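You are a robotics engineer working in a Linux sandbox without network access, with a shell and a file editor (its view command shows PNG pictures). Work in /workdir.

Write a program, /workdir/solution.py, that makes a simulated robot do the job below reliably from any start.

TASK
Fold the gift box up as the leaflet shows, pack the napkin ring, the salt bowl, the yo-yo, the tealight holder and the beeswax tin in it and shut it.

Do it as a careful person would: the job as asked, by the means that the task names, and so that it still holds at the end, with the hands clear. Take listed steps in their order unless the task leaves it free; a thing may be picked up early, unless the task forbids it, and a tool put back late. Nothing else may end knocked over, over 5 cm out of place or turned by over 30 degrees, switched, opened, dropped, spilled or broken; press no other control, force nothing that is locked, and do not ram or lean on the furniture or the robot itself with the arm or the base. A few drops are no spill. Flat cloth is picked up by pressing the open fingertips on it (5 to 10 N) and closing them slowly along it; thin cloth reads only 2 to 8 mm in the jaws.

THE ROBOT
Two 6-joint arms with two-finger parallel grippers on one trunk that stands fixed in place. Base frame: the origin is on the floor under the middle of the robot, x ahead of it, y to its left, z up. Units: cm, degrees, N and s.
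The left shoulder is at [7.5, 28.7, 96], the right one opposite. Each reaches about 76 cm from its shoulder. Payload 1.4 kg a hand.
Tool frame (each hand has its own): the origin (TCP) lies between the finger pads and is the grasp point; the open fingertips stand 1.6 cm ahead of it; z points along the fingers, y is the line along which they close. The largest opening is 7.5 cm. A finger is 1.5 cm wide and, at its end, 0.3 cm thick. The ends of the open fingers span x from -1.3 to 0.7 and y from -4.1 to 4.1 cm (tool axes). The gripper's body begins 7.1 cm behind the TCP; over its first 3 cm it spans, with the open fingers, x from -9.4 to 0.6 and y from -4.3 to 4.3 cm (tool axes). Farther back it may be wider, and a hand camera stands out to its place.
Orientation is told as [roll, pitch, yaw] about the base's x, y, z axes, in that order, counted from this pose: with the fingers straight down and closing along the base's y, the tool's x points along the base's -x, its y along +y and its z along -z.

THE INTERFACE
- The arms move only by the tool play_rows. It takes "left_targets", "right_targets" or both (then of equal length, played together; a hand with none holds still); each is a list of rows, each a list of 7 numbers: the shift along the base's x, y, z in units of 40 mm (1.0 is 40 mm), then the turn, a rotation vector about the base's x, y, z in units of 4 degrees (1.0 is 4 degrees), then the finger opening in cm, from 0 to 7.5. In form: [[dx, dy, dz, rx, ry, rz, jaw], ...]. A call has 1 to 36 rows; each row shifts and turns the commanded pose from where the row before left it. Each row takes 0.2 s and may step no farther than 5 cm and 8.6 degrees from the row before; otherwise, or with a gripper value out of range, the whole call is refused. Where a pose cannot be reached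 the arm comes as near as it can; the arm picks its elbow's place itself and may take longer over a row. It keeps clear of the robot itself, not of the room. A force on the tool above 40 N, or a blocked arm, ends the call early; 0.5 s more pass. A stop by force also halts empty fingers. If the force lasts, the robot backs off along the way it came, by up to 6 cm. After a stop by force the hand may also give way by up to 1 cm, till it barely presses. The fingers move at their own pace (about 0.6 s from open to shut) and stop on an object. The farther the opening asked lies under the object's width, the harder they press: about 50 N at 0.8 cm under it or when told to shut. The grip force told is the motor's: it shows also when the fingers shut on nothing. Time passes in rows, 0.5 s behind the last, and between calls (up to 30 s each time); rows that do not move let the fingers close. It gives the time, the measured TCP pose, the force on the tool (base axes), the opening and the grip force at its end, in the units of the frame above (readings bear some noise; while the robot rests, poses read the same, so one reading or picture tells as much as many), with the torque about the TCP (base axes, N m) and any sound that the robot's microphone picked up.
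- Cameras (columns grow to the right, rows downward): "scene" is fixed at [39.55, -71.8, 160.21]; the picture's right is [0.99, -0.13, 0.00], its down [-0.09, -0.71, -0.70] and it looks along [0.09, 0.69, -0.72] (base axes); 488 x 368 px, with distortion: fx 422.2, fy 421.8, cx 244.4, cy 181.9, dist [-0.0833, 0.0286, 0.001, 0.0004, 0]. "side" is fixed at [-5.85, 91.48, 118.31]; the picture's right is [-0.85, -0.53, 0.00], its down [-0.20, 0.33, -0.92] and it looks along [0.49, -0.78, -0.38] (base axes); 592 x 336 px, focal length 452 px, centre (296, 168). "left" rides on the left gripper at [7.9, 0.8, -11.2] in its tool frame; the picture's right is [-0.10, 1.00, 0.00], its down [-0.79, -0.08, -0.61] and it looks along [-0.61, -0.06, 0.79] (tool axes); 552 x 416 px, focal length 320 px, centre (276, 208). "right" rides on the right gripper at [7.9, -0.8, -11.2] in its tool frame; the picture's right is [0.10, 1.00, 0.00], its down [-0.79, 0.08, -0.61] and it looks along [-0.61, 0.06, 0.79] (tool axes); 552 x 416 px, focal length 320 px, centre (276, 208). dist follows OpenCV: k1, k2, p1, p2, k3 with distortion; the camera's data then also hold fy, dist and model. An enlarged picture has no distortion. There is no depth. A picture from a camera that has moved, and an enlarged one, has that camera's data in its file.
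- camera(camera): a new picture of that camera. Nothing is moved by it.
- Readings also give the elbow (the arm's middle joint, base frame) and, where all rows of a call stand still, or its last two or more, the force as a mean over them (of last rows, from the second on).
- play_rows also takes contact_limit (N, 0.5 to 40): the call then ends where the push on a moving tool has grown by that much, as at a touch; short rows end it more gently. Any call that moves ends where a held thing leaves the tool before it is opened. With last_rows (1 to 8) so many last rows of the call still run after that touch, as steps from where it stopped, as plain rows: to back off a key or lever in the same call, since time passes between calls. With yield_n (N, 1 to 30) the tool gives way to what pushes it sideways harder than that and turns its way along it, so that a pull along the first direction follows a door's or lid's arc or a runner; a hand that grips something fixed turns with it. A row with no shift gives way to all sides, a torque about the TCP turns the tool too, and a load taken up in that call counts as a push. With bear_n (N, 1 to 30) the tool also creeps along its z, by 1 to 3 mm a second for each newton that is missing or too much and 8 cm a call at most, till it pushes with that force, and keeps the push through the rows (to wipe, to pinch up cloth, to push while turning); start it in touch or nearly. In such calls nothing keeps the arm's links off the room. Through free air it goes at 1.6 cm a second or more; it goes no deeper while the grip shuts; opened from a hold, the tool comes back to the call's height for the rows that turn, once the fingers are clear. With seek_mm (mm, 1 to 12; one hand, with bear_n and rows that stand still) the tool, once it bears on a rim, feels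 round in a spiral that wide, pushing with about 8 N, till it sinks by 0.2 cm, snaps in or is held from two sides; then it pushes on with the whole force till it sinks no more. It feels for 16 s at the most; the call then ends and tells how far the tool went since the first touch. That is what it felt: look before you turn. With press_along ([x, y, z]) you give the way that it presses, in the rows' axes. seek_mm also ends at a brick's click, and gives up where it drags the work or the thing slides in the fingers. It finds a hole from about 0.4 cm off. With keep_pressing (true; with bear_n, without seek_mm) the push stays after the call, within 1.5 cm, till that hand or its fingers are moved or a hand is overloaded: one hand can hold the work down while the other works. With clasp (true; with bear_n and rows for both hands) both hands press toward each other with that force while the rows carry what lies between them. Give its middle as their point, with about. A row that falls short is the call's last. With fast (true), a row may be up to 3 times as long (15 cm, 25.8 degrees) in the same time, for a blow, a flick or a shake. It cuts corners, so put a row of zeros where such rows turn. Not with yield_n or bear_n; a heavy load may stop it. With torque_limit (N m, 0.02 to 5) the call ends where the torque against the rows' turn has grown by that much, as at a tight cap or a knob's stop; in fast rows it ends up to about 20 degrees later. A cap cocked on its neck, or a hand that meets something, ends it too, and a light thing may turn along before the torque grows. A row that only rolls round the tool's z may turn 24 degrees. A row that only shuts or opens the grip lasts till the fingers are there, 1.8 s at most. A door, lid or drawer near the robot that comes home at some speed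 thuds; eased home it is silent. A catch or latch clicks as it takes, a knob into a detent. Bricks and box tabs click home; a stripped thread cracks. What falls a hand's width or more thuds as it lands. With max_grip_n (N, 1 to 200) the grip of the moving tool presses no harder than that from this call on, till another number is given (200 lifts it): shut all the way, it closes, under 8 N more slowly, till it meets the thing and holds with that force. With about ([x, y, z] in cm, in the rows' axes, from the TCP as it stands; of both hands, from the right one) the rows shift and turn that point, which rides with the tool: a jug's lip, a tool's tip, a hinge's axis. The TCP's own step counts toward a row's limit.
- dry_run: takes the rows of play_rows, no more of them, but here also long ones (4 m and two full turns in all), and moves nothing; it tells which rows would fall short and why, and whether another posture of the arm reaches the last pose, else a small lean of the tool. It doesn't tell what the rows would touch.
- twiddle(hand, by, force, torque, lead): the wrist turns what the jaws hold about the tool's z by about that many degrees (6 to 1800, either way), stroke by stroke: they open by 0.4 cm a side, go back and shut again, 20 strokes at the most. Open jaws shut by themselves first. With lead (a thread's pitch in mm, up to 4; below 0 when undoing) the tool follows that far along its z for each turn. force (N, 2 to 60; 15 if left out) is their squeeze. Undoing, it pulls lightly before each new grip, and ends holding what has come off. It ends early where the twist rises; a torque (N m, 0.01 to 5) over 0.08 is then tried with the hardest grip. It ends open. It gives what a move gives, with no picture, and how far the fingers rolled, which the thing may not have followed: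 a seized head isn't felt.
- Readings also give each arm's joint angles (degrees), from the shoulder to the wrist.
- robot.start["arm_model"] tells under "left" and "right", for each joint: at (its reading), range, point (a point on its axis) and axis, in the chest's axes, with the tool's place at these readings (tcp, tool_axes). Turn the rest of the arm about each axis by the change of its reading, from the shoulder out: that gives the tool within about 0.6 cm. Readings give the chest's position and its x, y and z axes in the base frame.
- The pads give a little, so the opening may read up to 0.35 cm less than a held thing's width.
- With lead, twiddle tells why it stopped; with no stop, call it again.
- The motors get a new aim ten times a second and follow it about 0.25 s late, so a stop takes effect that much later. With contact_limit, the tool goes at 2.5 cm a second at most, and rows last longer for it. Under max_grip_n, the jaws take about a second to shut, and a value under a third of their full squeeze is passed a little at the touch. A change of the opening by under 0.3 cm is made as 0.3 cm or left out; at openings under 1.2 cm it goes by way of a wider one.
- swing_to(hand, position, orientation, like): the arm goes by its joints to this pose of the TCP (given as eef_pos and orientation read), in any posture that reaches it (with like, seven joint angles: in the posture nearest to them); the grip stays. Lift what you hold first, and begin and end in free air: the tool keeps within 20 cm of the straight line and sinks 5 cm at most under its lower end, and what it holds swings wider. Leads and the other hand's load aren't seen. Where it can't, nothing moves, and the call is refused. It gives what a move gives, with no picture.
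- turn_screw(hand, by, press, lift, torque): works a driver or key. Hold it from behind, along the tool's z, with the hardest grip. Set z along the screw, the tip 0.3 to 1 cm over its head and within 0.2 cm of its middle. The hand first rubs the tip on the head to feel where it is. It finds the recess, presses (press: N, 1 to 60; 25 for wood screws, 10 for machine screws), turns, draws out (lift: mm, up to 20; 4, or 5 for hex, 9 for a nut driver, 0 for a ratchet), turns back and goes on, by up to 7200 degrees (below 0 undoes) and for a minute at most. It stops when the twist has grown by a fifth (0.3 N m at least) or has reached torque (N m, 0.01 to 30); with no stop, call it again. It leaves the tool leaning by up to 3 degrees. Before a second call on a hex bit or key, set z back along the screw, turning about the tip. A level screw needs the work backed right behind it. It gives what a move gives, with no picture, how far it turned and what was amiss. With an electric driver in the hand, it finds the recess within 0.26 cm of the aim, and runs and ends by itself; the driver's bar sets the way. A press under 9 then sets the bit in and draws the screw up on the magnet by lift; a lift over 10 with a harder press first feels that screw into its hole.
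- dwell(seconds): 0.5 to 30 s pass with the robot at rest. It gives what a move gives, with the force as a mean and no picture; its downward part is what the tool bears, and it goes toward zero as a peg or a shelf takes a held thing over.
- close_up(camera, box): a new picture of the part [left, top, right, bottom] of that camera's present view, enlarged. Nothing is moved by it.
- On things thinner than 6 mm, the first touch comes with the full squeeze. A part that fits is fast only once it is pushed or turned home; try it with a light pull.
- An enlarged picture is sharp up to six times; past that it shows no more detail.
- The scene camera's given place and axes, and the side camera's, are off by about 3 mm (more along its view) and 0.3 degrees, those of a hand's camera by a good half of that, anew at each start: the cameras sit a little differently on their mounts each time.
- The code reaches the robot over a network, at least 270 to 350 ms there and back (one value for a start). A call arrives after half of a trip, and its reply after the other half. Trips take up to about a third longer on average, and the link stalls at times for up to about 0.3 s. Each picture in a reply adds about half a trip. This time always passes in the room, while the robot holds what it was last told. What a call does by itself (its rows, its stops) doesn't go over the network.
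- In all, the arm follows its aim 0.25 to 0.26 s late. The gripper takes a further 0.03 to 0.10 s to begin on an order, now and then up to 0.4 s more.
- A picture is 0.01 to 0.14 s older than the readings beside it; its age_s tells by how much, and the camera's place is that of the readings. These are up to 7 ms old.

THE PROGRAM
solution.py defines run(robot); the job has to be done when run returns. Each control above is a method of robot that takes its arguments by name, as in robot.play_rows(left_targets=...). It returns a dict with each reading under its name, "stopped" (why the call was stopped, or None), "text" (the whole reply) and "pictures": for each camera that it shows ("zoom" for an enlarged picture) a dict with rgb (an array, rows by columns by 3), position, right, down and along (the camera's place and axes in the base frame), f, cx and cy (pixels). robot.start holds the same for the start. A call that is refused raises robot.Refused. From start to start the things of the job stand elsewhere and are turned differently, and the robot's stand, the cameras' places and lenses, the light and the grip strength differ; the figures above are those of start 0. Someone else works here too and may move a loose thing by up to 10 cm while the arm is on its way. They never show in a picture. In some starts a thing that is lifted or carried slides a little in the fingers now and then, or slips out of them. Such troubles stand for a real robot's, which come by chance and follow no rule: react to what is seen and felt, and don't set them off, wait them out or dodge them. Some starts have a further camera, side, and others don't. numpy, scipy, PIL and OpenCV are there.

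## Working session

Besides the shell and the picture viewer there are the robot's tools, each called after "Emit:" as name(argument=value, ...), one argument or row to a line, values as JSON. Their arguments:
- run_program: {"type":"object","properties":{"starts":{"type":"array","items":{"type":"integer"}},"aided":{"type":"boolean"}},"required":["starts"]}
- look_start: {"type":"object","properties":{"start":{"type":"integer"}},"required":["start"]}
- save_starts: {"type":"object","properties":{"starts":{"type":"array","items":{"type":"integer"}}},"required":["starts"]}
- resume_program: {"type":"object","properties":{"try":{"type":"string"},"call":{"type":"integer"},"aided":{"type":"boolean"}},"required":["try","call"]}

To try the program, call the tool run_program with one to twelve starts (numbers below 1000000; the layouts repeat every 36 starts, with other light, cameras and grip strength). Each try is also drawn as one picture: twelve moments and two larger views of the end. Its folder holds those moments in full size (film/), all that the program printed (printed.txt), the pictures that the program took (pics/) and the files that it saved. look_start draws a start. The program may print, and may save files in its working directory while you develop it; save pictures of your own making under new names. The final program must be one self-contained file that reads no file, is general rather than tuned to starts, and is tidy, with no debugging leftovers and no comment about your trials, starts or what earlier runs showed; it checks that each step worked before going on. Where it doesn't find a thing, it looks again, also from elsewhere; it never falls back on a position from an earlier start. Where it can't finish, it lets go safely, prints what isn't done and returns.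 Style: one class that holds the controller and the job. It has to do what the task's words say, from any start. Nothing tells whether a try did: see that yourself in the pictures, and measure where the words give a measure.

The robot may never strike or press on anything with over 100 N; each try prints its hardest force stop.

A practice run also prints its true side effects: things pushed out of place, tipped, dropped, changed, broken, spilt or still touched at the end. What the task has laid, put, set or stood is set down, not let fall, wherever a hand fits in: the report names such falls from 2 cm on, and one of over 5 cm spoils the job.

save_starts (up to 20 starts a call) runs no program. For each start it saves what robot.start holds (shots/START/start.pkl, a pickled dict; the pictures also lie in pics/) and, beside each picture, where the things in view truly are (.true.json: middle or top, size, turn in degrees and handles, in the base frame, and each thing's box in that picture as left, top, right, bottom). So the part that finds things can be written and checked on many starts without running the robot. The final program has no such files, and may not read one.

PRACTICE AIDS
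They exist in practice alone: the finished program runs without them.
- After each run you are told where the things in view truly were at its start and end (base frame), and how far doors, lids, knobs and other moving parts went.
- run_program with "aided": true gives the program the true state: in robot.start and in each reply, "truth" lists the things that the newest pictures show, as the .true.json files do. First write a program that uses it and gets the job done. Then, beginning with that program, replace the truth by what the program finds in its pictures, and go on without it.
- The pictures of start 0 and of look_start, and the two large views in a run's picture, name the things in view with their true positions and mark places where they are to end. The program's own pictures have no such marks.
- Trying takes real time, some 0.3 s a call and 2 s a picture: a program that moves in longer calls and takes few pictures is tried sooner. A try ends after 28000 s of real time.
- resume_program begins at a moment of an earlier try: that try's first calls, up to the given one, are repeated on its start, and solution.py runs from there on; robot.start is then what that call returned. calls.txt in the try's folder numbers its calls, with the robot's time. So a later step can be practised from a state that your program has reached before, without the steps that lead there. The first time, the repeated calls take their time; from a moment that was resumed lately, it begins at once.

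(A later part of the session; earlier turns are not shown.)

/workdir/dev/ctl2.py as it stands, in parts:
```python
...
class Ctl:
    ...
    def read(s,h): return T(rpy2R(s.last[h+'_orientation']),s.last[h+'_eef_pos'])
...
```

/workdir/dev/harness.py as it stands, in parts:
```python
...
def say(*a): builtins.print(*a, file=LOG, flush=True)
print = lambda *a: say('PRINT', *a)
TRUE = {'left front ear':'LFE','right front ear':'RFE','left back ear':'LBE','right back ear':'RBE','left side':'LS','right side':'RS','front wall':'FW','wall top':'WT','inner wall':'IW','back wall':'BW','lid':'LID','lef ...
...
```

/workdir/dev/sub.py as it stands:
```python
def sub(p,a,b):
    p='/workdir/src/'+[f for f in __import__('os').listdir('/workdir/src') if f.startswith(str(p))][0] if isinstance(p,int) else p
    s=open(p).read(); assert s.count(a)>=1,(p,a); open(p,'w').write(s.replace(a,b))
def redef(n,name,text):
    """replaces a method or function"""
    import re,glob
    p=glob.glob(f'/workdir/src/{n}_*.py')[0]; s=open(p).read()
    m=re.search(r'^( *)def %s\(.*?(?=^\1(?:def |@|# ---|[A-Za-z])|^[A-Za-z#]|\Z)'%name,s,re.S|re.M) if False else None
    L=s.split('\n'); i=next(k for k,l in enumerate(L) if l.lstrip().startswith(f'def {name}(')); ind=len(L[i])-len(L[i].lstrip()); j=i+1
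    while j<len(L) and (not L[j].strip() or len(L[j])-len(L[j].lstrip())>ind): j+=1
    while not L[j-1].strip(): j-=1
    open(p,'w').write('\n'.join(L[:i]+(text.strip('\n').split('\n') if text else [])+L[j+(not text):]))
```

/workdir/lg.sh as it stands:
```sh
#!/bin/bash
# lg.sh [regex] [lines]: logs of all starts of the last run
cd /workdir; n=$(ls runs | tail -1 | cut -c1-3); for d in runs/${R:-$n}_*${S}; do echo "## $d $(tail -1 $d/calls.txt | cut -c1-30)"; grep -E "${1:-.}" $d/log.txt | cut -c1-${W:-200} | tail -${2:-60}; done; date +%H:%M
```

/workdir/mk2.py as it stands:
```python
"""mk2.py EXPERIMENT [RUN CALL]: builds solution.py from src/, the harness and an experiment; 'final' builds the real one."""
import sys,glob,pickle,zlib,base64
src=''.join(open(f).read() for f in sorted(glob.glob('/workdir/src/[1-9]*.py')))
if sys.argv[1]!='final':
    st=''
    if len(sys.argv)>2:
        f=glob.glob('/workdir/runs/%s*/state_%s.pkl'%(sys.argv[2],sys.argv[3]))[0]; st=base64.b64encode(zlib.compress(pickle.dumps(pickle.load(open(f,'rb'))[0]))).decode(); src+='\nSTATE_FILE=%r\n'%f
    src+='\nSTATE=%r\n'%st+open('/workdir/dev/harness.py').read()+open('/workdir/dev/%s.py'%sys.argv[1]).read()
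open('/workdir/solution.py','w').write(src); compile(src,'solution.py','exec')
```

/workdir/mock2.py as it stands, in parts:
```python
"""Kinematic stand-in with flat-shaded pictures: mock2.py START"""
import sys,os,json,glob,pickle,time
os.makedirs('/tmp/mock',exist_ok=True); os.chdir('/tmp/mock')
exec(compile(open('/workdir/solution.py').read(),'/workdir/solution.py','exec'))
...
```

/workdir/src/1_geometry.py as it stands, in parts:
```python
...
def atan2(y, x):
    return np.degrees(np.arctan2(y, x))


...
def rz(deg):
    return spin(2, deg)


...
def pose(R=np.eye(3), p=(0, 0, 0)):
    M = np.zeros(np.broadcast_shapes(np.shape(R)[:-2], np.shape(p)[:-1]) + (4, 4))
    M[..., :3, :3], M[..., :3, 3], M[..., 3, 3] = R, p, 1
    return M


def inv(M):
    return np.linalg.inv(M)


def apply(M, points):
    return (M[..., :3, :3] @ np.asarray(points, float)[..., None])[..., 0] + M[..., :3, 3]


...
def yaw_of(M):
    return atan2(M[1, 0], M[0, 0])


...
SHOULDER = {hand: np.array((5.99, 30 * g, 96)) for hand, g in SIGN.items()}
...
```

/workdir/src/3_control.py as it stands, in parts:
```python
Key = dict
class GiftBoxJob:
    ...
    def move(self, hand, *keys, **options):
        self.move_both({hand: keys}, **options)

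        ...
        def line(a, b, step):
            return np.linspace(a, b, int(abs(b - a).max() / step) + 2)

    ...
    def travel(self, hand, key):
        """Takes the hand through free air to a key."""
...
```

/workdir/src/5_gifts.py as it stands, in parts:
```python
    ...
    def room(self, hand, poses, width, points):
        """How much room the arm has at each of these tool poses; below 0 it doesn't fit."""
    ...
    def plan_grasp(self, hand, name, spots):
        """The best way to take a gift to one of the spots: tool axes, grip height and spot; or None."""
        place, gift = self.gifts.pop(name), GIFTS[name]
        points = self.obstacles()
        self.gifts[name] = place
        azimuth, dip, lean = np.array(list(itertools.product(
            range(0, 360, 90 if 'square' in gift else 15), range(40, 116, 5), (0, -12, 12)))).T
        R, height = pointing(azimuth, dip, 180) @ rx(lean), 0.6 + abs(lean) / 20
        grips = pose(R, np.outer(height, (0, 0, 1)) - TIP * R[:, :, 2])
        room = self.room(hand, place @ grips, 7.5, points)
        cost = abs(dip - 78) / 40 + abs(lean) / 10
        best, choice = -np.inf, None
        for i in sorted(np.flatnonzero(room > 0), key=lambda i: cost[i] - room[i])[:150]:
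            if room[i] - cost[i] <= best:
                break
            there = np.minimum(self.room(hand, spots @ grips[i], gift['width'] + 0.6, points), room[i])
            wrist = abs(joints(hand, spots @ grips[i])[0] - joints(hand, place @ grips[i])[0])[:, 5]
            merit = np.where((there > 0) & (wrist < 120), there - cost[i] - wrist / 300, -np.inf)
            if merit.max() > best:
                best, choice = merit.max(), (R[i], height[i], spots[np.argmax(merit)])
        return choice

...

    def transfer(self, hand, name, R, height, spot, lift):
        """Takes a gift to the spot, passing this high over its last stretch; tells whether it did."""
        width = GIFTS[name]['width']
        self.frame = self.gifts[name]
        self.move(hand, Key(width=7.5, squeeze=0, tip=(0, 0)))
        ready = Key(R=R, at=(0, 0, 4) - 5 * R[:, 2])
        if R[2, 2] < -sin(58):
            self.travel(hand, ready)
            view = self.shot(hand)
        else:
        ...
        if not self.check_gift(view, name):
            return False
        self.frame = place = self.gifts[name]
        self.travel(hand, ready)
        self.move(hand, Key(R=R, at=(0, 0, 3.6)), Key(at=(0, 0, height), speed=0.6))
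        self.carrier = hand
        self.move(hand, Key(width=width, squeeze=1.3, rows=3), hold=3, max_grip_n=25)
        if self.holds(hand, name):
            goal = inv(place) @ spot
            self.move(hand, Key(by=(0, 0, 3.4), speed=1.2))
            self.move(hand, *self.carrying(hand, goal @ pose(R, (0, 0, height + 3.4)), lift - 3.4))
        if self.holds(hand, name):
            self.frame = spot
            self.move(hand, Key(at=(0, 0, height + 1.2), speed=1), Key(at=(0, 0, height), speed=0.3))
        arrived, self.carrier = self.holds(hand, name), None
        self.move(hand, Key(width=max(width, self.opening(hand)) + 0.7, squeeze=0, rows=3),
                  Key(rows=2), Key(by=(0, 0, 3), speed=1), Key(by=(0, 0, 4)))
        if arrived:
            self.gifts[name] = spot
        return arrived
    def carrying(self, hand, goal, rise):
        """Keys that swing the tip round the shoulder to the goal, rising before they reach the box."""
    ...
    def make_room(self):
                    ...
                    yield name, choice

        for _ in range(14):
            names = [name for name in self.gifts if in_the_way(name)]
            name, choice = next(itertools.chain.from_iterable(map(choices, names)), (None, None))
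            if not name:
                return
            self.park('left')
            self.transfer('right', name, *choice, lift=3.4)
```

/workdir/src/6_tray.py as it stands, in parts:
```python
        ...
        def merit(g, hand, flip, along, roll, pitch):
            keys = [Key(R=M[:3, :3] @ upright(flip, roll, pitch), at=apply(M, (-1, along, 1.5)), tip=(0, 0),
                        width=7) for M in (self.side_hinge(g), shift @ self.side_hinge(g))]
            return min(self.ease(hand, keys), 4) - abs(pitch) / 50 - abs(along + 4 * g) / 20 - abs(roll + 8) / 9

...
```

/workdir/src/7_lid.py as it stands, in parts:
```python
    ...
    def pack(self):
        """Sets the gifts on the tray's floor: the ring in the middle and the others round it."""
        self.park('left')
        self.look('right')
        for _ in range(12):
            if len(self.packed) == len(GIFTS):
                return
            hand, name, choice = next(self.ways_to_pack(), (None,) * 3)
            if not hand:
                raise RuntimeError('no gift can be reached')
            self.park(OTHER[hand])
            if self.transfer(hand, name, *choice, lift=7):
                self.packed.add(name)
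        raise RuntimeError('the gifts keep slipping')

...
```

```bash
cd /workdir && python3 - <<'E'
exec(open('/workdir/dev/sub.py').read())
sub('/workdir/dev/harness.py',"print = lambda *a: say('PRINT', *a)","import sys\nprint = lambda *a: say('PRINT', *a, [f.name for f in traceback.extract_tb(sys.exc_info()[2]) if f.name not in ('g','mb','move','move_both','attempt','play')][-4:], [f.line[:60] for f in traceback.extract_tb(sys.exc_info()[2]) if 'self.move(' in f.line or 'self.travel(' in f.line][:1])")
E
python3 mk2.py g2; G='TIGHT|rror|mock|PRINT|GAVE|transfer' python3 mock2.py 23; grep PRINT /tmp/mock/log.txt | head -1
```

```text
transfer right napkin ring 0.6 3.4 w4.5F1 w4.5F1 w4.5F1
transfer right tealight holder 0.6 3.4 w5.4F1 w5.4F1 w5.4F1
transfer right salt bowl 0.6 3.4 w5.2F1 w5.2F1 w5.2F1
transfer right yo-yo 0.6 3.4 w5.2F1 w5.2F1 w5.2F1
transfer right beeswax tin 0.6 3.4 w7.5F1 w7.5F1 w5.0F1
PRINT Trouble in making room: the right hand can't reach ['make_room', 'transfer', 'target'] ['self.move(hand, *self.carrying(hand, goal @ pose(R, (0, 0, h']
transfer right beeswax tin 0.6 3.4 w7.5F1 w7.5F1 w5.0F1
PRINT Trouble in making room: the right hand can't reach ['make_room', 'transfer', 'target'] ['self.move(hand, *self.carrying(hand, goal @ pose(R, (0, 0, h']
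transfer right beeswax tin 0.6 3.4 w7.5F1 w7.5F1 w5.0F1
PRINT Trouble in making room: the right hand can't reach ['make_room', 'transfer', 'target'] ['self.move(hand, *self.carrying(hand, goal @ pose(R, (0, 0, h']
transfer right beeswax tin 0.6 3.4 w7.5F1 w7.5F1 w5.0F1
PRINT Trouble in making room: the right hand can't reach ['make_room', 'transfer', 'target'] ['self.move(hand, *self.carrying(hand, goal @ pose(R, (0, 0, h']
GAVE UP making room
mock 23 calls 152 time 330
PRINT Trouble in making room: the right hand can't reach ['make_room', 'transfer', 'target'] ['self.move(hand, *self.carrying(hand, goal @ pose(R, (0, 0, h']
```

```bash
cd /workdir && cat > /tmp/e.py <<'E'
exec(open('/workdir/dev/sub.py').read())
redef(5,'carrying','''
    def carry_path(self, hand, here, there):
        """Poses that swing a gift round the shoulder between two places, over the gifts and the walls."""
        (x0, y0, z0), (x1, y1, z1) = here[:3, 3] - SHOULDER[hand], there[:3, 3] - SHOULDER[hand]
        sweep = atan2(y1, x1) - atan2(y0, x0)
        twist = sweep + (yaw_of(there @ inv(here)) - sweep + 180) % 360 - 180
        t = np.linspace(0, 1, int(max(np.hypot(x1 - x0, y1 - y0) / 1.7, abs(twist) / 5.5)) + 2)
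        out = np.linspace((np.hypot(x0, y0), 0, z0 + 3.4), (np.hypot(x1, y1), 0, z1 + 3.4), len(t))
        at = apply(pose(rz(atan2(y0, x0) + t * sweep), SHOULDER[hand]), out)
        if self.folds:
            at[:, 2] += np.interp(abs(apply(inv(self.box), at)[:, :2]).max(1), (15, 19), (3.6, 0))
        return pose(rz(t * twist) @ here[:3, :3], at)
''')
sub(5,'''            if merit.max() > best:
                best, choice = merit.max(), (R[i], height[i], spots[np.argmax(merit)])
''','''            for j in np.argsort(-merit)[:3]:
                if merit[j] > best:
                    path = self.carry_path(hand, place, spots[j])
                    if self.room(hand, path @ grips[i], gift['width'], points).min() > 0:
                        best, choice = merit[j], (R[i], height[i], spots[j])
''')
sub(5,'''            goal = inv(place) @ spot
            self.move(hand, Key(by=(0, 0, 3.4), speed=1.2))
            self.move(hand, *self.carrying(hand, goal @ pose(R, (0, 0, height + 3.4)), lift - 3.4))
''','''            path = inv(place) @ self.carry_path(hand, place, spot) @ pose(R, (0, 0, height))
            self.move(hand, Key(by=(0, 0, 2), speed=1), *[Key(R=M[:3, :3], at=M[:3, 3]) for M in path])
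''')
sub(5,"spot, lift):","spot):"); sub(5,", passing this high over its last stretch;",";"); sub(5,", lift=3.4",""); sub(7,", lift=7","")
E
python3 /tmp/e.py; python3 mk2.py g2; for n in 23 20; do G='TIGHT|rror|mock|PRINT|GAVE' python3 mock2.py $n; done
```

```text
TIGHT left joint 17.9 [ 31.  15. 157.  -5.  70. -53.] body/table/leaflet/arm [ 0.9 -1.4 25.2 12. ] ['hold_side', 'move', 'mb', 'move_both']
TIGHT left joint 21.9 [ 39.  19. 153.  -6.  73. -45.] body/table/leaflet/arm [ 1.  -1.7 25.3 22. ] ['hold_side', 'move', 'mb', 'move_both']
mock 23 calls 419 time 1364
PRINT Trouble in finding the gifts: not found: tealight holder ['survey', 'find_gifts'] []
PRINT Trouble in finding the gifts: not found: tealight holder ['survey', 'find_gifts'] []
GAVE UP finding the gifts
mock 20 calls 214 time 462
```

Emit:
run_program(
  starts=[1,5,10,20,23,28],
  aided=true,
)

```text
start 1: the program ran to its end; ended at 767 s after 253 calls; force stops 2, the hardest at 40 N; side effects: none; picture: runs/089_start1/film.png
truly, at the start (base frame, cm): gift box middle [41.5, 17.9, 74.1], turned 3.0 degrees; napkin ring middle [30.8, -15.1, 75.2], turned -86.0 degrees; gift box inside top [41.5, 18.0, 74.3], turned 3.0 degrees; salt bowl middle [46.0, -10.5, 75.2], turned 121.0 degrees; yo-yo middle [60.6, -4.0, 75.2], turned -72.0 degrees; tealight holder middle [44.5, -21.2, 75.2], turned -61.0 degrees; beeswax tin middle [33.2, -22.7, 75.0], turned 74.0 degrees; gift box left front ear middle [30.7, 4.9, 74.1], turned to -0.0 degrees (shut 90.0, open 0.0); gift box left side middle [29.9, 17.2, 74.1], turned to 0.0 degrees (shut 90.0, open 0.0); gift box front wall middle [42.3, 5.7, 74.1], turned to -0.0 degrees (shut 90.0, open 0.0); gift box wall top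 middle [42.4, 3.0, 74.1], turned to -0.0 degrees (shut 90.0, open 0.0); gift box inner wall middle [42.6, 0.2, 74.1], turned to 0.0 degrees (shut 90.0, open 0.0); gift box left back ear middle [29.2, 29.2, 74.1], turned to 0.0 degrees (shut 90.0, open 0.0); gift box back wall middle [40.8, 30.0, 74.1], turned to -0.0 degrees (shut 90.0, open 0.0); gift box right front ear middle [53.9, 6.3, 74.1], turned to -0.0 degrees (shut 90.0, open 0.0); gift box right side middle [53.1, 18.6, 74.1], turned to 0.0 degrees (shut 90.0, open 0.0)
truly, at the end (base frame, cm): gift box middle [39.2, 7.5, 74.2], turned 0.0 degrees; napkin ring middle [52.3, -16.2, 75.2], turned -101.0 degrees; gift box inside top [39.2, 7.7, 74.3], turned 0.0 degrees; salt bowl middle [60.5, -19.2, 75.2], turned 106.0 degrees; yo-yo middle [58.1, -10.4, 75.2], turned -72.0 degrees; tealight holder middle [46.0, -22.3, 75.2], turned -60.0 degrees; beeswax tin middle [54.0, -25.3, 75.0], turned 59.0 degrees; gift box left side middle [29.7, 7.6, 76.6], turned to 82.1 degrees (shut 90.0, open 0.0); gift box left front ear middle [29.2, -4.6, 76.5], turned to -8.8 degrees (shut 90.0, open 0.0); gift box front wall middle [39.1, -4.6, 74.2], turned to 0.1 degrees (shut 90.0, open 0.0); gift box left back ear middle [29.4, 19.7, 76.5], turned to -8.8 degrees (shut 90.0, open 0.0); gift box wall top middle [39.1, -7.4, 74.2], turned to -0.0 degrees (shut 90.0, open 0.0); gift box inner wall middle [39.1, -10.1, 74.2], turned to -0.0 degrees (shut 90.0, open 0.0); gift box right side middle [50.8, 7.5, 74.7], turned to 13.0 degrees (shut 90.0, open 0.0); gift box back wall middle [39.3, 19.7, 74.2], turned to 0.0 degrees (shut 90.0, open 0.0); gift box right front ear middle [50.7, -4.8, 74.7], turned to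 0.7 degrees (shut 90.0, open 0.0)
truly, parts that move: gift box left front ear turns from 90 (shut) to 0 (open) degrees: -0 at the start, -21.7 to 0.1 on the way, -8.8 at the end; gift box left side turns from 90 (shut) to 0 (open) degrees: 0 at the start, 0 to 143.9 on the way, 82.1 at the end; gift box front wall turns from 90 (shut) to 0 (open) degrees: -0 at the start, -0 to 0.8 on the way, 0.1 at the end; gift box wall top turns from 90 (shut) to 0 (open) degrees: -0 at the start, -0 to -0 on the way, -0 at the end; gift box inner wall turns from 90 (shut) to 0 (open) degrees: 0 at the start, 0 to 0 on the way, -0 at the end; gift box left back ear turns from 90 (shut) to 0 (open) degrees: 0 at the start, -21.7 to 0.1 on the way, -8.8 at the end; gift box back wall turns from 90 (shut) to 0 (open) degrees: -0 at the start, -0 to 2.3 on the way, 0 at the end; gift box right front ear turns from 90 (shut) to 0 (open) degrees: -0 at the start, -0 to 0.8 on the way, 0.7 at the end

start 5: the program ran to its end; ended at 1486 s after 458 calls; force stops 1, the hardest at 40 N; side effects: none; picture: runs/089_start5/film.png
truly, at the start (base frame, cm): gift box middle [33.9, 17.3, 74.1], turned -4.0 degrees; napkin ring middle [33.8, -26.3, 75.2], turned 17.0 degrees; gift box inside top [33.9, 17.5, 74.3], turned -4.0 degrees; salt bowl middle [39.1, -16.7, 75.2], turned -177.0 degrees; yo-yo middle [44.6, -25.4, 75.2], turned 47.0 degrees; tealight holder middle [32.1, -35.1, 75.2], turned 168.0 degrees; beeswax tin middle [51.4, -9.4, 75.0], turned 116.0 degrees; gift box left front ear middle [21.6, 5.8, 74.1], turned to -0.0 degrees (shut 90.0, open 0.0); gift box front wall middle [33.2, 5.2, 74.1], turned to -0.0 degrees (shut 90.0, open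 0.0); gift box wall top middle [33.0, 2.4, 74.1], turned to -0.0 degrees (shut 90.0, open 0.0); gift box inner wall middle [32.8, -0.3, 74.1], turned to 0.0 degrees (shut 90.0, open 0.0); gift box left side middle [22.3, 18.0, 74.1], turned to 0.0 degrees (shut 90.0, open 0.0); gift box right front ear middle [44.7, 4.3, 74.1], turned to -0.0 degrees (shut 90.0, open 0.0); gift box right side middle [45.5, 16.6, 74.1], turned to 0.0 degrees (shut 90.0, open 0.0); gift box left back ear middle [23.1, 30.0, 74.1], turned to 0.0 degrees (shut 90.0, open 0.0); gift box back wall middle [34.6, 29.4, 74.1], turned to -0.0 degrees (shut 90.0, open 0.0)
truly, at the end (base frame, cm): gift box middle [40.9, 0.5, 74.1], turned 15.0 degrees; napkin ring middle [41.0, 0.5, 75.5], turned 46.0 degrees; gift box inside top [40.9, 0.6, 74.3], turned 15.0 degrees; salt bowl middle [57.2, -15.8, 75.2], turned -177.0 degrees; yo-yo middle [44.6, -25.4, 75.2], turned 47.0 degrees; tealight holder middle [35.3, 3.5, 75.5], turned -166.0 degrees; beeswax tin middle [54.2, -23.9, 75.0], turned 87.0 degrees; gift box wall top middle [43.3, -8.6, 79.1], turned to 88.6 degrees (shut 90.0, open 0.0); gift box left front ear middle [37.3, -10.1, 76.5], turned to 89.6 degrees (shut 90.0, open 0.0); gift box inner wall middle [43.2, -8.2, 76.7], turned to 90.6 degrees (shut 90.0, open 0.0); gift box front wall middle [43.4, -8.9, 76.6], turned to 89.4 degrees (shut 90.0, open 0.0); gift box left side middle [32.1, -1.8, 76.6], turned to 91.0 degrees (shut 90.0, open 0.0); gift box lid flap middle [34.6, 24.5, 92.6], turned to 69.3 degrees (shut 90.0, open 0.0); gift box right front ear middle [49.3, -7.0, 76.6], turned to 89.6 degrees (shut 90.0, open 0.0); gift box right side middle [49.8, 2.8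, 76.6], turned to 89.2 degrees (shut 90.0, open 0.0); gift box left back ear middle [32.4, 7.9, 76.5], turned to 89.3 degrees (shut 90.0, open 0.0)
truly, parts that move: gift box left front ear turns from 90 (shut) to 0 (open) degrees: -0 at the start, -17.2 to 149.2 on the way, 89.6 at the end; gift box front wall turns from 90 (shut) to 0 (open) degrees: -0 at the start, -0 to 91.3 on the way, 89.4 at the end; gift box wall top turns from 90 (shut) to 0 (open) degrees: -0 at the start, -0 to 97.4 on the way, 88.6 at the end; gift box inner wall turns from 90 (shut) to 0 (open) degrees: 0 at the start, 0 to 108.6 on the way, 90.6 at the end; gift box left side turns from 90 (shut) to 0 (open) degrees: 0 at the start, 0 to 142.4 on the way, 91 at the end; gift box right front ear turns from 90 (shut) to 0 (open) degrees: -0 at the start, -4.4 to 154.4 on the way, 89.6 at the end; gift box right side turns from 90 (shut) to 0 (open) degrees: 0 at the start, 0 to 136.7 on the way, 89.2 at the end; gift box left back ear turns from 90 (shut) to 0 (open) degrees: 0 at the start, -17.2 to 152.2 on the way, 89.3 at the end

start 10: the program ran to its end; ended at 274 s after 118 calls; force stops 0; side effects: none; picture: runs/089_start10/film.png
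truly, at the start (base frame, cm): gift box middle [49.7, 26.7, 74.1], turned 26.0 degrees; napkin ring middle [43.1, -9.9, 75.2], turned -11.0 degrees; gift box inside top [49.7, 26.8, 74.3], turned 26.0 degrees; salt bowl middle [40.6, -28.8, 75.2], turned -160.0 degrees; yo-yo middle [34.5, -13.5, 75.2], turned -157.0 degrees; tealight holder middle [49.1, -18.9, 75.2], turned 77.0 degrees; beeswax tin middle [67.3, -8.6, 75.0], turned -110.0 degrees; gift box left side middle [39.3, 21.6, 74.1], turned to 0.0 degrees (shut 90.0, open 0.0); gift box left front ear middle [44.6, 10.6, 74.1], turned to -0.0 degrees (shut 90.0, open 0.0); gift box left back ear middle [34.1, 32.5, 74.1], turned to 0.0 degrees (shut 90.0, open 0.0); gift box front wall middle [55.0, 15.8, 74.1], turned to -0.0 degrees (shut 90.0, open 0.0); gift box wall top middle [56.2, 13.2, 74.1], turned to -0.0 degrees (shut 90.0, open 0.0); gift box inner wall middle [57.4, 10.8, 74.1], turned to 0.0 degrees (shut 90.0, open 0.0); gift box back wall middle [44.5, 37.6, 74.1], turned to -0.0 degrees (shut 90.0, open 0.0); gift box left lid wing middle [29.7, 43.7, 74.1], turned to 0.0 degrees (shut 90.0, open 0.0); gift box right side middle [60.2, 31.7, 74.1], turned to 0.0 degrees (shut 90.0, open 0.0)
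truly, at the end (base frame, cm): gift box middle [49.7, 26.7, 74.1], turned 26.0 degrees; napkin ring middle [55.0, -12.6, 75.2], turned -27.0 degrees; gift box inside top [49.7, 26.8, 74.3], turned 26.0 degrees; salt bowl middle [40.6, -28.8, 75.2], turned -160.0 degrees; yo-yo middle [60.7, -18.4, 75.2], turned -172.0 degrees; tealight holder middle [49.1, -18.9, 75.2], turned 77.0 degrees; beeswax tin middle [54.6, -25.9, 75.0], turned -125.0 degrees; gift box back wall middle [44.5, 37.6, 74.1], turned to -0.0 degrees (shut 90.0, open 0.0); gift box right side middle [60.2, 31.7, 74.1], turned to 0.0 degrees (shut 90.0, open 0.0); gift box right back ear middle [54.9, 42.6, 74.1], turned to 0.0 degrees (shut 90.0, open 0.0); gift box left side middle [39.3, 21.6, 74.1], turned to 0.0 degrees (shut 90.0, open 0.0); gift box left back ear middle [34.1, 32.5, 74.1], turned to 0.0 degrees (shut 90.0, open 0.0); gift box front wall middle [55.0, 15.8, 74.1], turned to -0.0 degrees (shut 90.0, open 0.0); gift box lid middle [39.4, 48.1, 74.1], turned to -0.0 degrees (shut 90.0, open 0.0); gift box wall top middle [56.2, 13.2, 74.1], turned to -0.0 degrees (shut 90.0, open 0.0); gift box right lid wing middle [48.9, 53.0, 74.1], turned to 0.0 degrees (shut 90.0, open 0.0)
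truly, parts that move: gift box left side turns from 90 (shut) to 0 (open) degrees: 0 at the start, 0 to 0 on the way, 0 at the end; gift box left front ear turns from 90 (shut) to 0 (open) degrees: -0 at the start, -0 to -0 on the way, -0 at the end; gift box left back ear turns from 90 (shut) to 0 (open) degrees: 0 at the start, 0 to 0 on the way, 0 at the end; gift box front wall turns from 90 (shut) to 0 (open) degrees: -0 at the start, -0 to -0 on the way, -0 at the end; gift box wall top turns from 90 (shut) to 0 (open) degrees: -0 at the start, -0 to -0 on the way, -0 at the end; gift box inner wall turns from 90 (shut) to 0 (open) degrees: 0 at the start, 0 to 0 on the way, 0 at the end; gift box back wall turns from 90 (shut) to 0 (open) degrees: -0 at the start, -0 to -0 on the way, -0 at the end; gift box left lid wing turns from 90 (shut) to 0 (open) degrees: 0 at the start, 0 to 0 on the way, 0 at the end

start 20: the program ran to its end; ended at 312 s after 125 calls; force stops 0; side effects: none; picture: runs/089_start20/film.png
truly, at the start (base frame, cm): gift box middle [48.9, 21.6, 74.1], turned 3.0 degrees; napkin ring middle [58.6, -1.6, 75.2], turned -162.0 degrees; gift box inside top [48.9, 21.8, 74.3], turned 3.0 degrees; salt bowl middle [55.1, -11.8, 75.2], turned -118.0 degrees; yo-yo middle [57.6, -23.5, 75.2], turned -62.0 degrees; tealight holder middle [70.1, 2.1, 75.2], turned -5.0 degrees; beeswax tin middle [43.3, -10.3, 75.0], turned -127.0 degrees; gift box left side middle [37.3, 21.0, 74.1], turned to 0.0 degrees (shut 90.0, open 0.0); gift box left front ear middle [38.0, 8.7, 74.1], turned to -0.0 degrees (shut 90.0, open 0.0); gift box left back ear middle [36.7, 33.0, 74.1], turned to 0.0 degrees (shut 90.0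, open 0.0); gift box front wall middle [49.6, 9.5, 74.1], turned to -0.0 degrees (shut 90.0, open 0.0); gift box wall top middle [49.8, 6.7, 74.1], turned to -0.0 degrees (shut 90.0, open 0.0); gift box inner wall middle [49.9, 4.0, 74.1], turned to 0.0 degrees (shut 90.0, open 0.0); gift box back wall middle [48.3, 33.7, 74.1], turned to -0.0 degrees (shut 90.0, open 0.0); wax pot middle [37.0, -76.0, 76.0], turned -90.0 degrees; gift box left lid wing middle [37.0, 45.0, 74.1], turned to 0.0 degrees (shut 90.0, open 0.0)
truly, at the end (base frame, cm): gift box middle [50.1, 21.8, 74.2], turned 4.0 degrees; napkin ring middle [48.2, -18.3, 75.2], turned -176.0 degrees; gift box inside top [50.1, 21.9, 74.3], turned 4.0 degrees; salt bowl middle [55.1, -11.8, 75.2], turned -118.0 degrees; yo-yo middle [57.6, -23.5, 75.2], turned -62.0 degrees; tealight holder middle [70.1, 2.1, 75.2], turned -5.0 degrees; beeswax tin middle [48.5, -27.3, 75.0], turned -157.0 degrees; gift box left side middle [38.9, 20.9, 75.4], turned to 31.7 degrees (shut 90.0, open 0.0); gift box left front ear middle [39.9, 8.7, 75.4], turned to 0.0 degrees (shut 90.0, open 0.0); gift box front wall middle [51.1, 9.7, 74.2], turned to 0.0 degrees (shut 90.0, open 0.0); gift box wall top middle [51.3, 6.9, 74.2], turned to -0.0 degrees (shut 90.0, open 0.0); gift box left back ear middle [38.0, 32.9, 75.4], turned to 0.0 degrees (shut 90.0, open 0.0); gift box inner wall middle [51.5, 4.2, 74.2], turned to 0.0 degrees (shut 90.0, open 0.0); gift box back wall middle [49.2, 33.9, 74.1], turned to -0.0 degrees (shut 90.0, open 0.0); wax pot middle [37.0, -76.0, 76.0], turned -90.0 degrees; gift box right side middle [61.7, 22.7, 74.2], turned to 0.0 degrees (shut 90.0, open 0.0)
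truly, parts that move: gift box left side turns from 90 (shut) to 0 (open) degrees: 0 at the start, 0 to 56 on the way, 31.7 at the end; gift box left front ear turns from 90 (shut) to 0 (open) degrees: -0 at the start, -0 to -0 on the way, 0 at the end; gift box left back ear turns from 90 (shut) to 0 (open) degrees: 0 at the start, 0 to 0 on the way, 0 at the end; gift box front wall turns from 90 (shut) to 0 (open) degrees: -0 at the start, -0 to 0.1 on the way, 0 at the end; gift box wall top turns from 90 (shut) to 0 (open) degrees: -0 at the start, -0 to -0 on the way, -0 at the end; gift box inner wall turns from 90 (shut) to 0 (open) degrees: 0 at the start, 0 to 0 on the way, 0 at the end; gift box back wall turns from 90 (shut) to 0 (open) degrees: -0 at the start, -0 to -0 on the way, -0 at the end; gift box left lid wing turns from 90 (shut) to 0 (open) degrees: 0 at the start, 0 to 0 on the way, 0 at the end

start 23: the program ran to its end; ended at 691 s after 234 calls; force stops 0; side effects: none; picture: runs/089_start23/film.png
truly, at the start (base frame, cm): gift box middle [32.1, 37.3, 74.1], turned -7.0 degrees; napkin ring middle [34.0, -6.8, 75.2], turned -122.0 degrees; gift box inside top [32.1, 37.5, 74.3], turned -7.0 degrees; salt bowl middle [43.1, -1.2, 75.2], turned 135.0 degrees; yo-yo middle [24.1, 12.4, 75.2], turned -175.0 degrees; tealight holder middle [33.0, 2.8, 75.2], turned -119.0 degrees; beeswax tin middle [23.9, -0.7, 75.0], turned -87.0 degrees; gift box front wall middle [30.6, 25.3, 74.1], turned to -0.0 degrees (shut 90.0, open 0.0); gift box left side middle [20.6, 38.8, 74.1], turned to 0.0 degrees (shut 90.0, open 0.0); gift box wall top middle [30.3, 22.5, 74.1], turned to -0.0 degrees (shut 90.0, open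 0.0); gift box right side middle [43.6, 35.9, 74.1], turned to 0.0 degrees (shut 90.0, open 0.0); gift box back wall middle [33.6, 49.4, 74.1], turned to -0.0 degrees (shut 90.0, open 0.0); gift box left front ear middle [19.1, 26.6, 74.1], turned to -0.0 degrees (shut 90.0, open 0.0); gift box inner wall middle [29.9, 19.8, 74.1], turned to 0.0 degrees (shut 90.0, open 0.0); gift box right front ear middle [42.1, 23.7, 74.1], turned to -0.0 degrees (shut 90.0, open 0.0); gift box left back ear middle [22.1, 50.7, 74.1], turned to 0.0 degrees (shut 90.0, open 0.0)
truly, at the end (base frame, cm): gift box middle [33.3, 7.8, 74.2], turned -1.0 degrees; napkin ring middle [49.8, -15.0, 75.2], turned -137.0 degrees; gift box inside top [33.3, 8.0, 74.3], turned -1.0 degrees; salt bowl middle [42.8, -20.3, 75.2], turned 105.0 degrees; yo-yo middle [55.3, -21.4, 75.2], turned 141.0 degrees; tealight holder middle [57.4, -12.1, 75.2], turned -150.0 degrees; beeswax tin middle [48.4, -26.3, 75.0], turned -132.0 degrees; gift box left side middle [21.9, 8.0, 75.3], turned to 27.0 degrees (shut 90.0, open 0.0); gift box left front ear middle [21.7, -4.3, 75.3], turned to -0.1 degrees (shut 90.0, open 0.0); gift box front wall middle [33.1, -4.3, 74.2], turned to -0.0 degrees (shut 90.0, open 0.0); gift box wall top middle [33.0, -7.1, 74.1], turned to 0.0 degrees (shut 90.0, open 0.0); gift box left back ear middle [22.1, 20.0, 75.3], turned to 0.2 degrees (shut 90.0, open 0.0); gift box inner wall middle [33.0, -9.9, 74.2], turned to 0.0 degrees (shut 90.0, open 0.0); gift box back wall middle [33.5, 19.9, 74.2], turned to 0.0 degrees (shut 90.0, open 0.0); gift box right side middle [44.1, 7.6, 76.0], turned to 48.4 degrees (shut 90.0, open 0.0); gift box right front ear middle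 [43.9, -4.6, 76.0], turned to -0.0 degrees (shut 90.0, open 0.0)
truly, parts that move: gift box front wall turns from 90 (shut) to 0 (open) degrees: -0 at the start, -0 to 0.4 on the way, -0 at the end; gift box left side turns from 90 (shut) to 0 (open) degrees: 0 at the start, 0 to 54.3 on the way, 27 at the end; gift box wall top turns from 90 (shut) to 0 (open) degrees: -0 at the start, -0 to -0 on the way, 0 at the end; gift box right side turns from 90 (shut) to 0 (open) degrees: 0 at the start, 0 to 81.5 on the way, 48.4 at the end; gift box back wall turns from 90 (shut) to 0 (open) degrees: -0 at the start, -0 to -0 on the way, 0 at the end; gift box left front ear turns from 90 (shut) to 0 (open) degrees: -0 at the start, -0.1 to 0.1 on the way, -0.1 at the end; gift box inner wall turns from 90 (shut) to 0 (open) degrees: 0 at the start, 0 to 0 on the way, 0 at the end; gift box right front ear turns from 90 (shut) to 0 (open) degrees: -0 at the start, -0 to -0 on the way, -0 at the end

start 28: the program ran to its end; ended at 1494 s after 443 calls; force stops 1, the hardest at 40 N; side effects: none; picture: runs/089_start28/film.png
truly, at the start (base frame, cm): gift box middle [51.5, 11.9, 74.1], turned -27.0 degrees; napkin ring middle [44.3, -38.2, 75.2], turned 22.0 degrees; gift box inside top [51.6, 12.1, 74.3], turned -27.0 degrees; salt bowl middle [42.4, -14.3, 75.2], turned 103.0 degrees; yo-yo middle [51.4, -26.3, 75.2], turned -98.0 degrees; tealight holder middle [50.4, -16.5, 75.2], turned -171.0 degrees; beeswax tin middle [37.1, -22.4, 75.0], turned 80.0 degrees; gift box left front ear middle [35.6, 6.2, 74.1], turned to -0.0 degrees (shut 90.0, open 0.0); gift box inner wall middle [43.5, -3.8, 74.1], turned to 0.0 degrees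 (shut 90.0, open 0.0); gift box left side middle [41.2, 17.2, 74.1], turned to 0.0 degrees (shut 90.0, open 0.0); gift box wall top middle [44.8, -1.4, 74.1], turned to -0.0 degrees (shut 90.0, open 0.0); gift box front wall middle [46.0, 1.1, 74.1], turned to -0.0 degrees (shut 90.0, open 0.0); gift box left back ear middle [46.7, 27.9, 74.1], turned to 0.0 degrees (shut 90.0, open 0.0); gift box right front ear middle [56.3, -4.3, 74.1], turned to -0.0 degrees (shut 90.0, open 0.0); gift box right side middle [61.9, 6.7, 74.1], turned to 0.0 degrees (shut 90.0, open 0.0); gift box back wall middle [57.0, 22.7, 74.1], turned to -0.0 degrees (shut 90.0, open 0.0)
truly, at the end (base frame, cm): gift box middle [41.5, -0.6, 74.1], turned 15.0 degrees; napkin ring middle [41.3, -0.7, 75.5], turned 71.0 degrees; gift box inside top [41.4, -0.4, 74.3], turned 15.0 degrees; salt bowl middle [38.0, -5.8, 75.5], turned 117.0 degrees; yo-yo middle [44.4, 5.0, 75.5], turned -68.0 degrees; tealight holder middle [35.4, 2.4, 75.5], turned -166.0 degrees; beeswax tin middle [59.2, -29.2, 75.0], turned 65.0 degrees; gift box left lid wing middle [28.4, 15.2, 85.4], turned to 93.5 degrees (shut 90.0, open 0.0); gift box lid flap middle [35.0, 23.8, 92.3], turned to 69.1 degrees (shut 90.0, open 0.0); gift box lid middle [36.4, 18.5, 83.9], turned to 7.3 degrees (shut 90.0, open 0.0); gift box right lid wing middle [45.0, 19.6, 85.4], turned to 94.7 degrees (shut 90.0, open 0.0); gift box wall top middle [43.9, -9.6, 79.1], turned to 89.2 degrees (shut 90.0, open 0.0); gift box left side middle [32.6, -2.9, 76.6], turned to 90.6 degrees (shut 90.0, open 0.0); gift box left back ear middle [32.9, 6.8, 76.6], turned to 89.0 degrees (shut 90.0, open 0.0); gift box inner wall middle [43.8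, -9.3, 76.6], turned to 90.0 degrees (shut 90.0, open 0.0); gift box right back ear middle [45.3, 10.1, 76.6], turned to 90.1 degrees (shut 90.0, open 0.0)
truly, parts that move: gift box left front ear turns from 90 (shut) to 0 (open) degrees: -0 at the start, -8.5 to 152.6 on the way, 89.6 at the end; gift box inner wall turns from 90 (shut) to 0 (open) degrees: 0 at the start, 0 to 108.1 on the way, 90 at the end; gift box left side turns from 90 (shut) to 0 (open) degrees: 0 at the start, 0 to 140.1 on the way, 90.6 at the end; gift box wall top turns from 90 (shut) to 0 (open) degrees: -0 at the start, -0 to 99.3 on the way, 89.2 at the end; gift box front wall turns from 90 (shut) to 0 (open) degrees: -0 at the start, -0 to 91.4 on the way, 89.4 at the end; gift box left back ear turns from 90 (shut) to 0 (open) degrees: 0 at the start, -27.5 to 152 on the way, 89 at the end; gift box right front ear turns from 90 (shut) to 0 (open) degrees: -0 at the start, -6.1 to 157.8 on the way, 89.6 at the end; gift box right side turns from 90 (shut) to 0 (open) degrees: 0 at the start, 0 to 137.5 on the way, 89.2 at the end
```

```bash
cd /workdir && W=230 ./lg.sh 'PRINT|rror|GAVE|DONE' 8
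```

```text
## runs/089_start1 253 767.0 s camera
PRINT Trouble in raising the sides: stopped in row 2 (left hand): the force on the tool passed its limit at 40 N (the readings are from after the stop) ['raise_sides', 'stroke'] ['self.move(hand, Key(tip=(0, 0), width=7.5, squeeze
PRINT Trouble in raising the sides: stopped in row 10 (left hand): the force on the tool passed its limit at 40 N (the readings are from after the stop) ['raise_sides', 'stroke'] ['self.move(hand, Key(R=upright(flip), width=width)
PRINT Trouble in creasing the right side: the right hand falls short ['crease_side', 'travel'] ["self.travel('right', Key(R=facing('right'), at=np.add(start,"]
PRINT Trouble in creasing the right side: the right side sinks back ['crease_side'] []
PRINT Trouble in creasing the right side: the right side sinks back ['crease_side'] []
GAVE UP creasing the right side
## runs/089_start10 118 273.8 s camera
PRINT Trouble in raising the sides: the left hand can't reach ['raise_sides', 'stroke', 'travel', 'target'] ['self.travel(hand, Key(R=upright(flip, -3), at=(inside, along']
PRINT Trouble in raising the sides: the left hand can't reach ['raise_sides', 'stroke', 'travel', 'target'] ['self.travel(hand, Key(R=upright(flip, -3), at=(inside, along']
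PRINT Trouble in raising the sides: the left hand can't reach ['raise_sides', 'stroke', 'travel', 'target'] ['self.travel(hand, Key(R=upright(flip, -3), at=(inside, along']
PRINT Trouble in raising the sides: the left hand can't reach ['raise_sides', 'stroke', 'travel', 'target'] ['self.travel(hand, Key(R=upright(flip, -3), at=(inside, along']
PRINT Trouble in raising the sides: the left hand can't reach ['raise_sides', 'stroke', 'travel', 'target'] ['self.travel(hand, Key(R=upright(flip, -3), at=(inside, along']
GAVE UP raising the sides
## runs/089_start20 125 311.1 s camera
PRINT Trouble in creasing the left side: the left hand can't reach ['crease_side', 'slide_box', 'travel'] ['self.travel(hand, Key(R=R, at=at + (-1, 0, 6), tip=(0, 0), w']
PRINT Trouble in creasing the left side: the left hand can't reach ['crease_side', 'slide_box', 'travel'] ['self.travel(hand, Key(R=R, at=at + (-1, 0, 6), tip=(0, 0), w']
PRINT Trouble in creasing the left side: the left hand can't reach ['crease_side', 'slide_box', 'travel'] ['self.travel(hand, Key(R=R, at=at + (-1, 0, 6), tip=(0, 0), w']
GAVE UP creasing the left side
## runs/089_start23 234 691.2 s play_rows
PRINT Trouble in creasing the left side: the right hand falls short ['crease_side', 'travel'] ["self.travel('right', Key(R=facing('right'), at=np.add(start,"]
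PRINT Trouble in creasing the left side: the right hand falls short ['crease_side', 'travel'] ["self.travel('right', Key(R=facing('right'), at=np.add(start,"]
PRINT Trouble in creasing the left side: the right hand falls short ['crease_side', 'travel'] ["self.travel('right', Key(R=facing('right'), at=np.add(start,"]
GAVE UP creasing the left side
## runs/089_start28 443 1494.0 s play_rows
PRINT Trouble in creasing the left side: the right hand falls short ['crease_side'] ["self.move('right', Key(by=(0, 0, -4)), *map(key, np.linspace"]
PRINT Trouble in creasing the right side: the right side sinks back ['crease_side'] []
PRINT Trouble in folding the front wall: the front wall is not in the jaws ['fold_front', 'grip_front'] []
PRINT Trouble in packing the gifts: the right hand can't reach ['pack', 'transfer', 'travel'] ['self.travel(hand, ready)']
PRINT Trouble in packing the gifts: the right hand can't reach ['pack', 'transfer', 'travel'] ['self.travel(hand, ready)']
PRINT Trouble in packing the gifts: the right hand can't reach ['pack', 'transfer', 'travel'] ['self.travel(hand, ready)']
PRINT Trouble in packing the gifts: the right hand can't reach ['pack', 'transfer', 'travel'] ['self.travel(hand, ready)']
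GAVE UP packing the gifts
## runs/089_start5 458 1485.7 s play_rows
PRINT Trouble in raising the sides: stopped in row 9 (left hand): the force on the tool passed its limit at 40 N (the readings are from after the stop) ['raise_sides', 'stroke'] ['self.move(hand, Key(R=upright(flip), width=width),
PRINT Trouble in packing the gifts: the right hand can't reach ['pack', 'transfer', 'travel', 'target'] ['self.travel(hand, ready)']
PRINT Trouble in packing the gifts: the right hand can't reach ['pack', 'transfer', 'travel', 'target'] ['self.travel(hand, ready)']
PRINT Trouble in packing the gifts: the right hand can't reach ['pack', 'transfer', 'travel', 'target'] ['self.travel(hand, ready)']
PRINT Trouble in packing the gifts: the right hand can't reach ['pack', 'transfer', 'travel', 'target'] ['self.travel(hand, ready)']
GAVE UP packing the gifts
18:47
```

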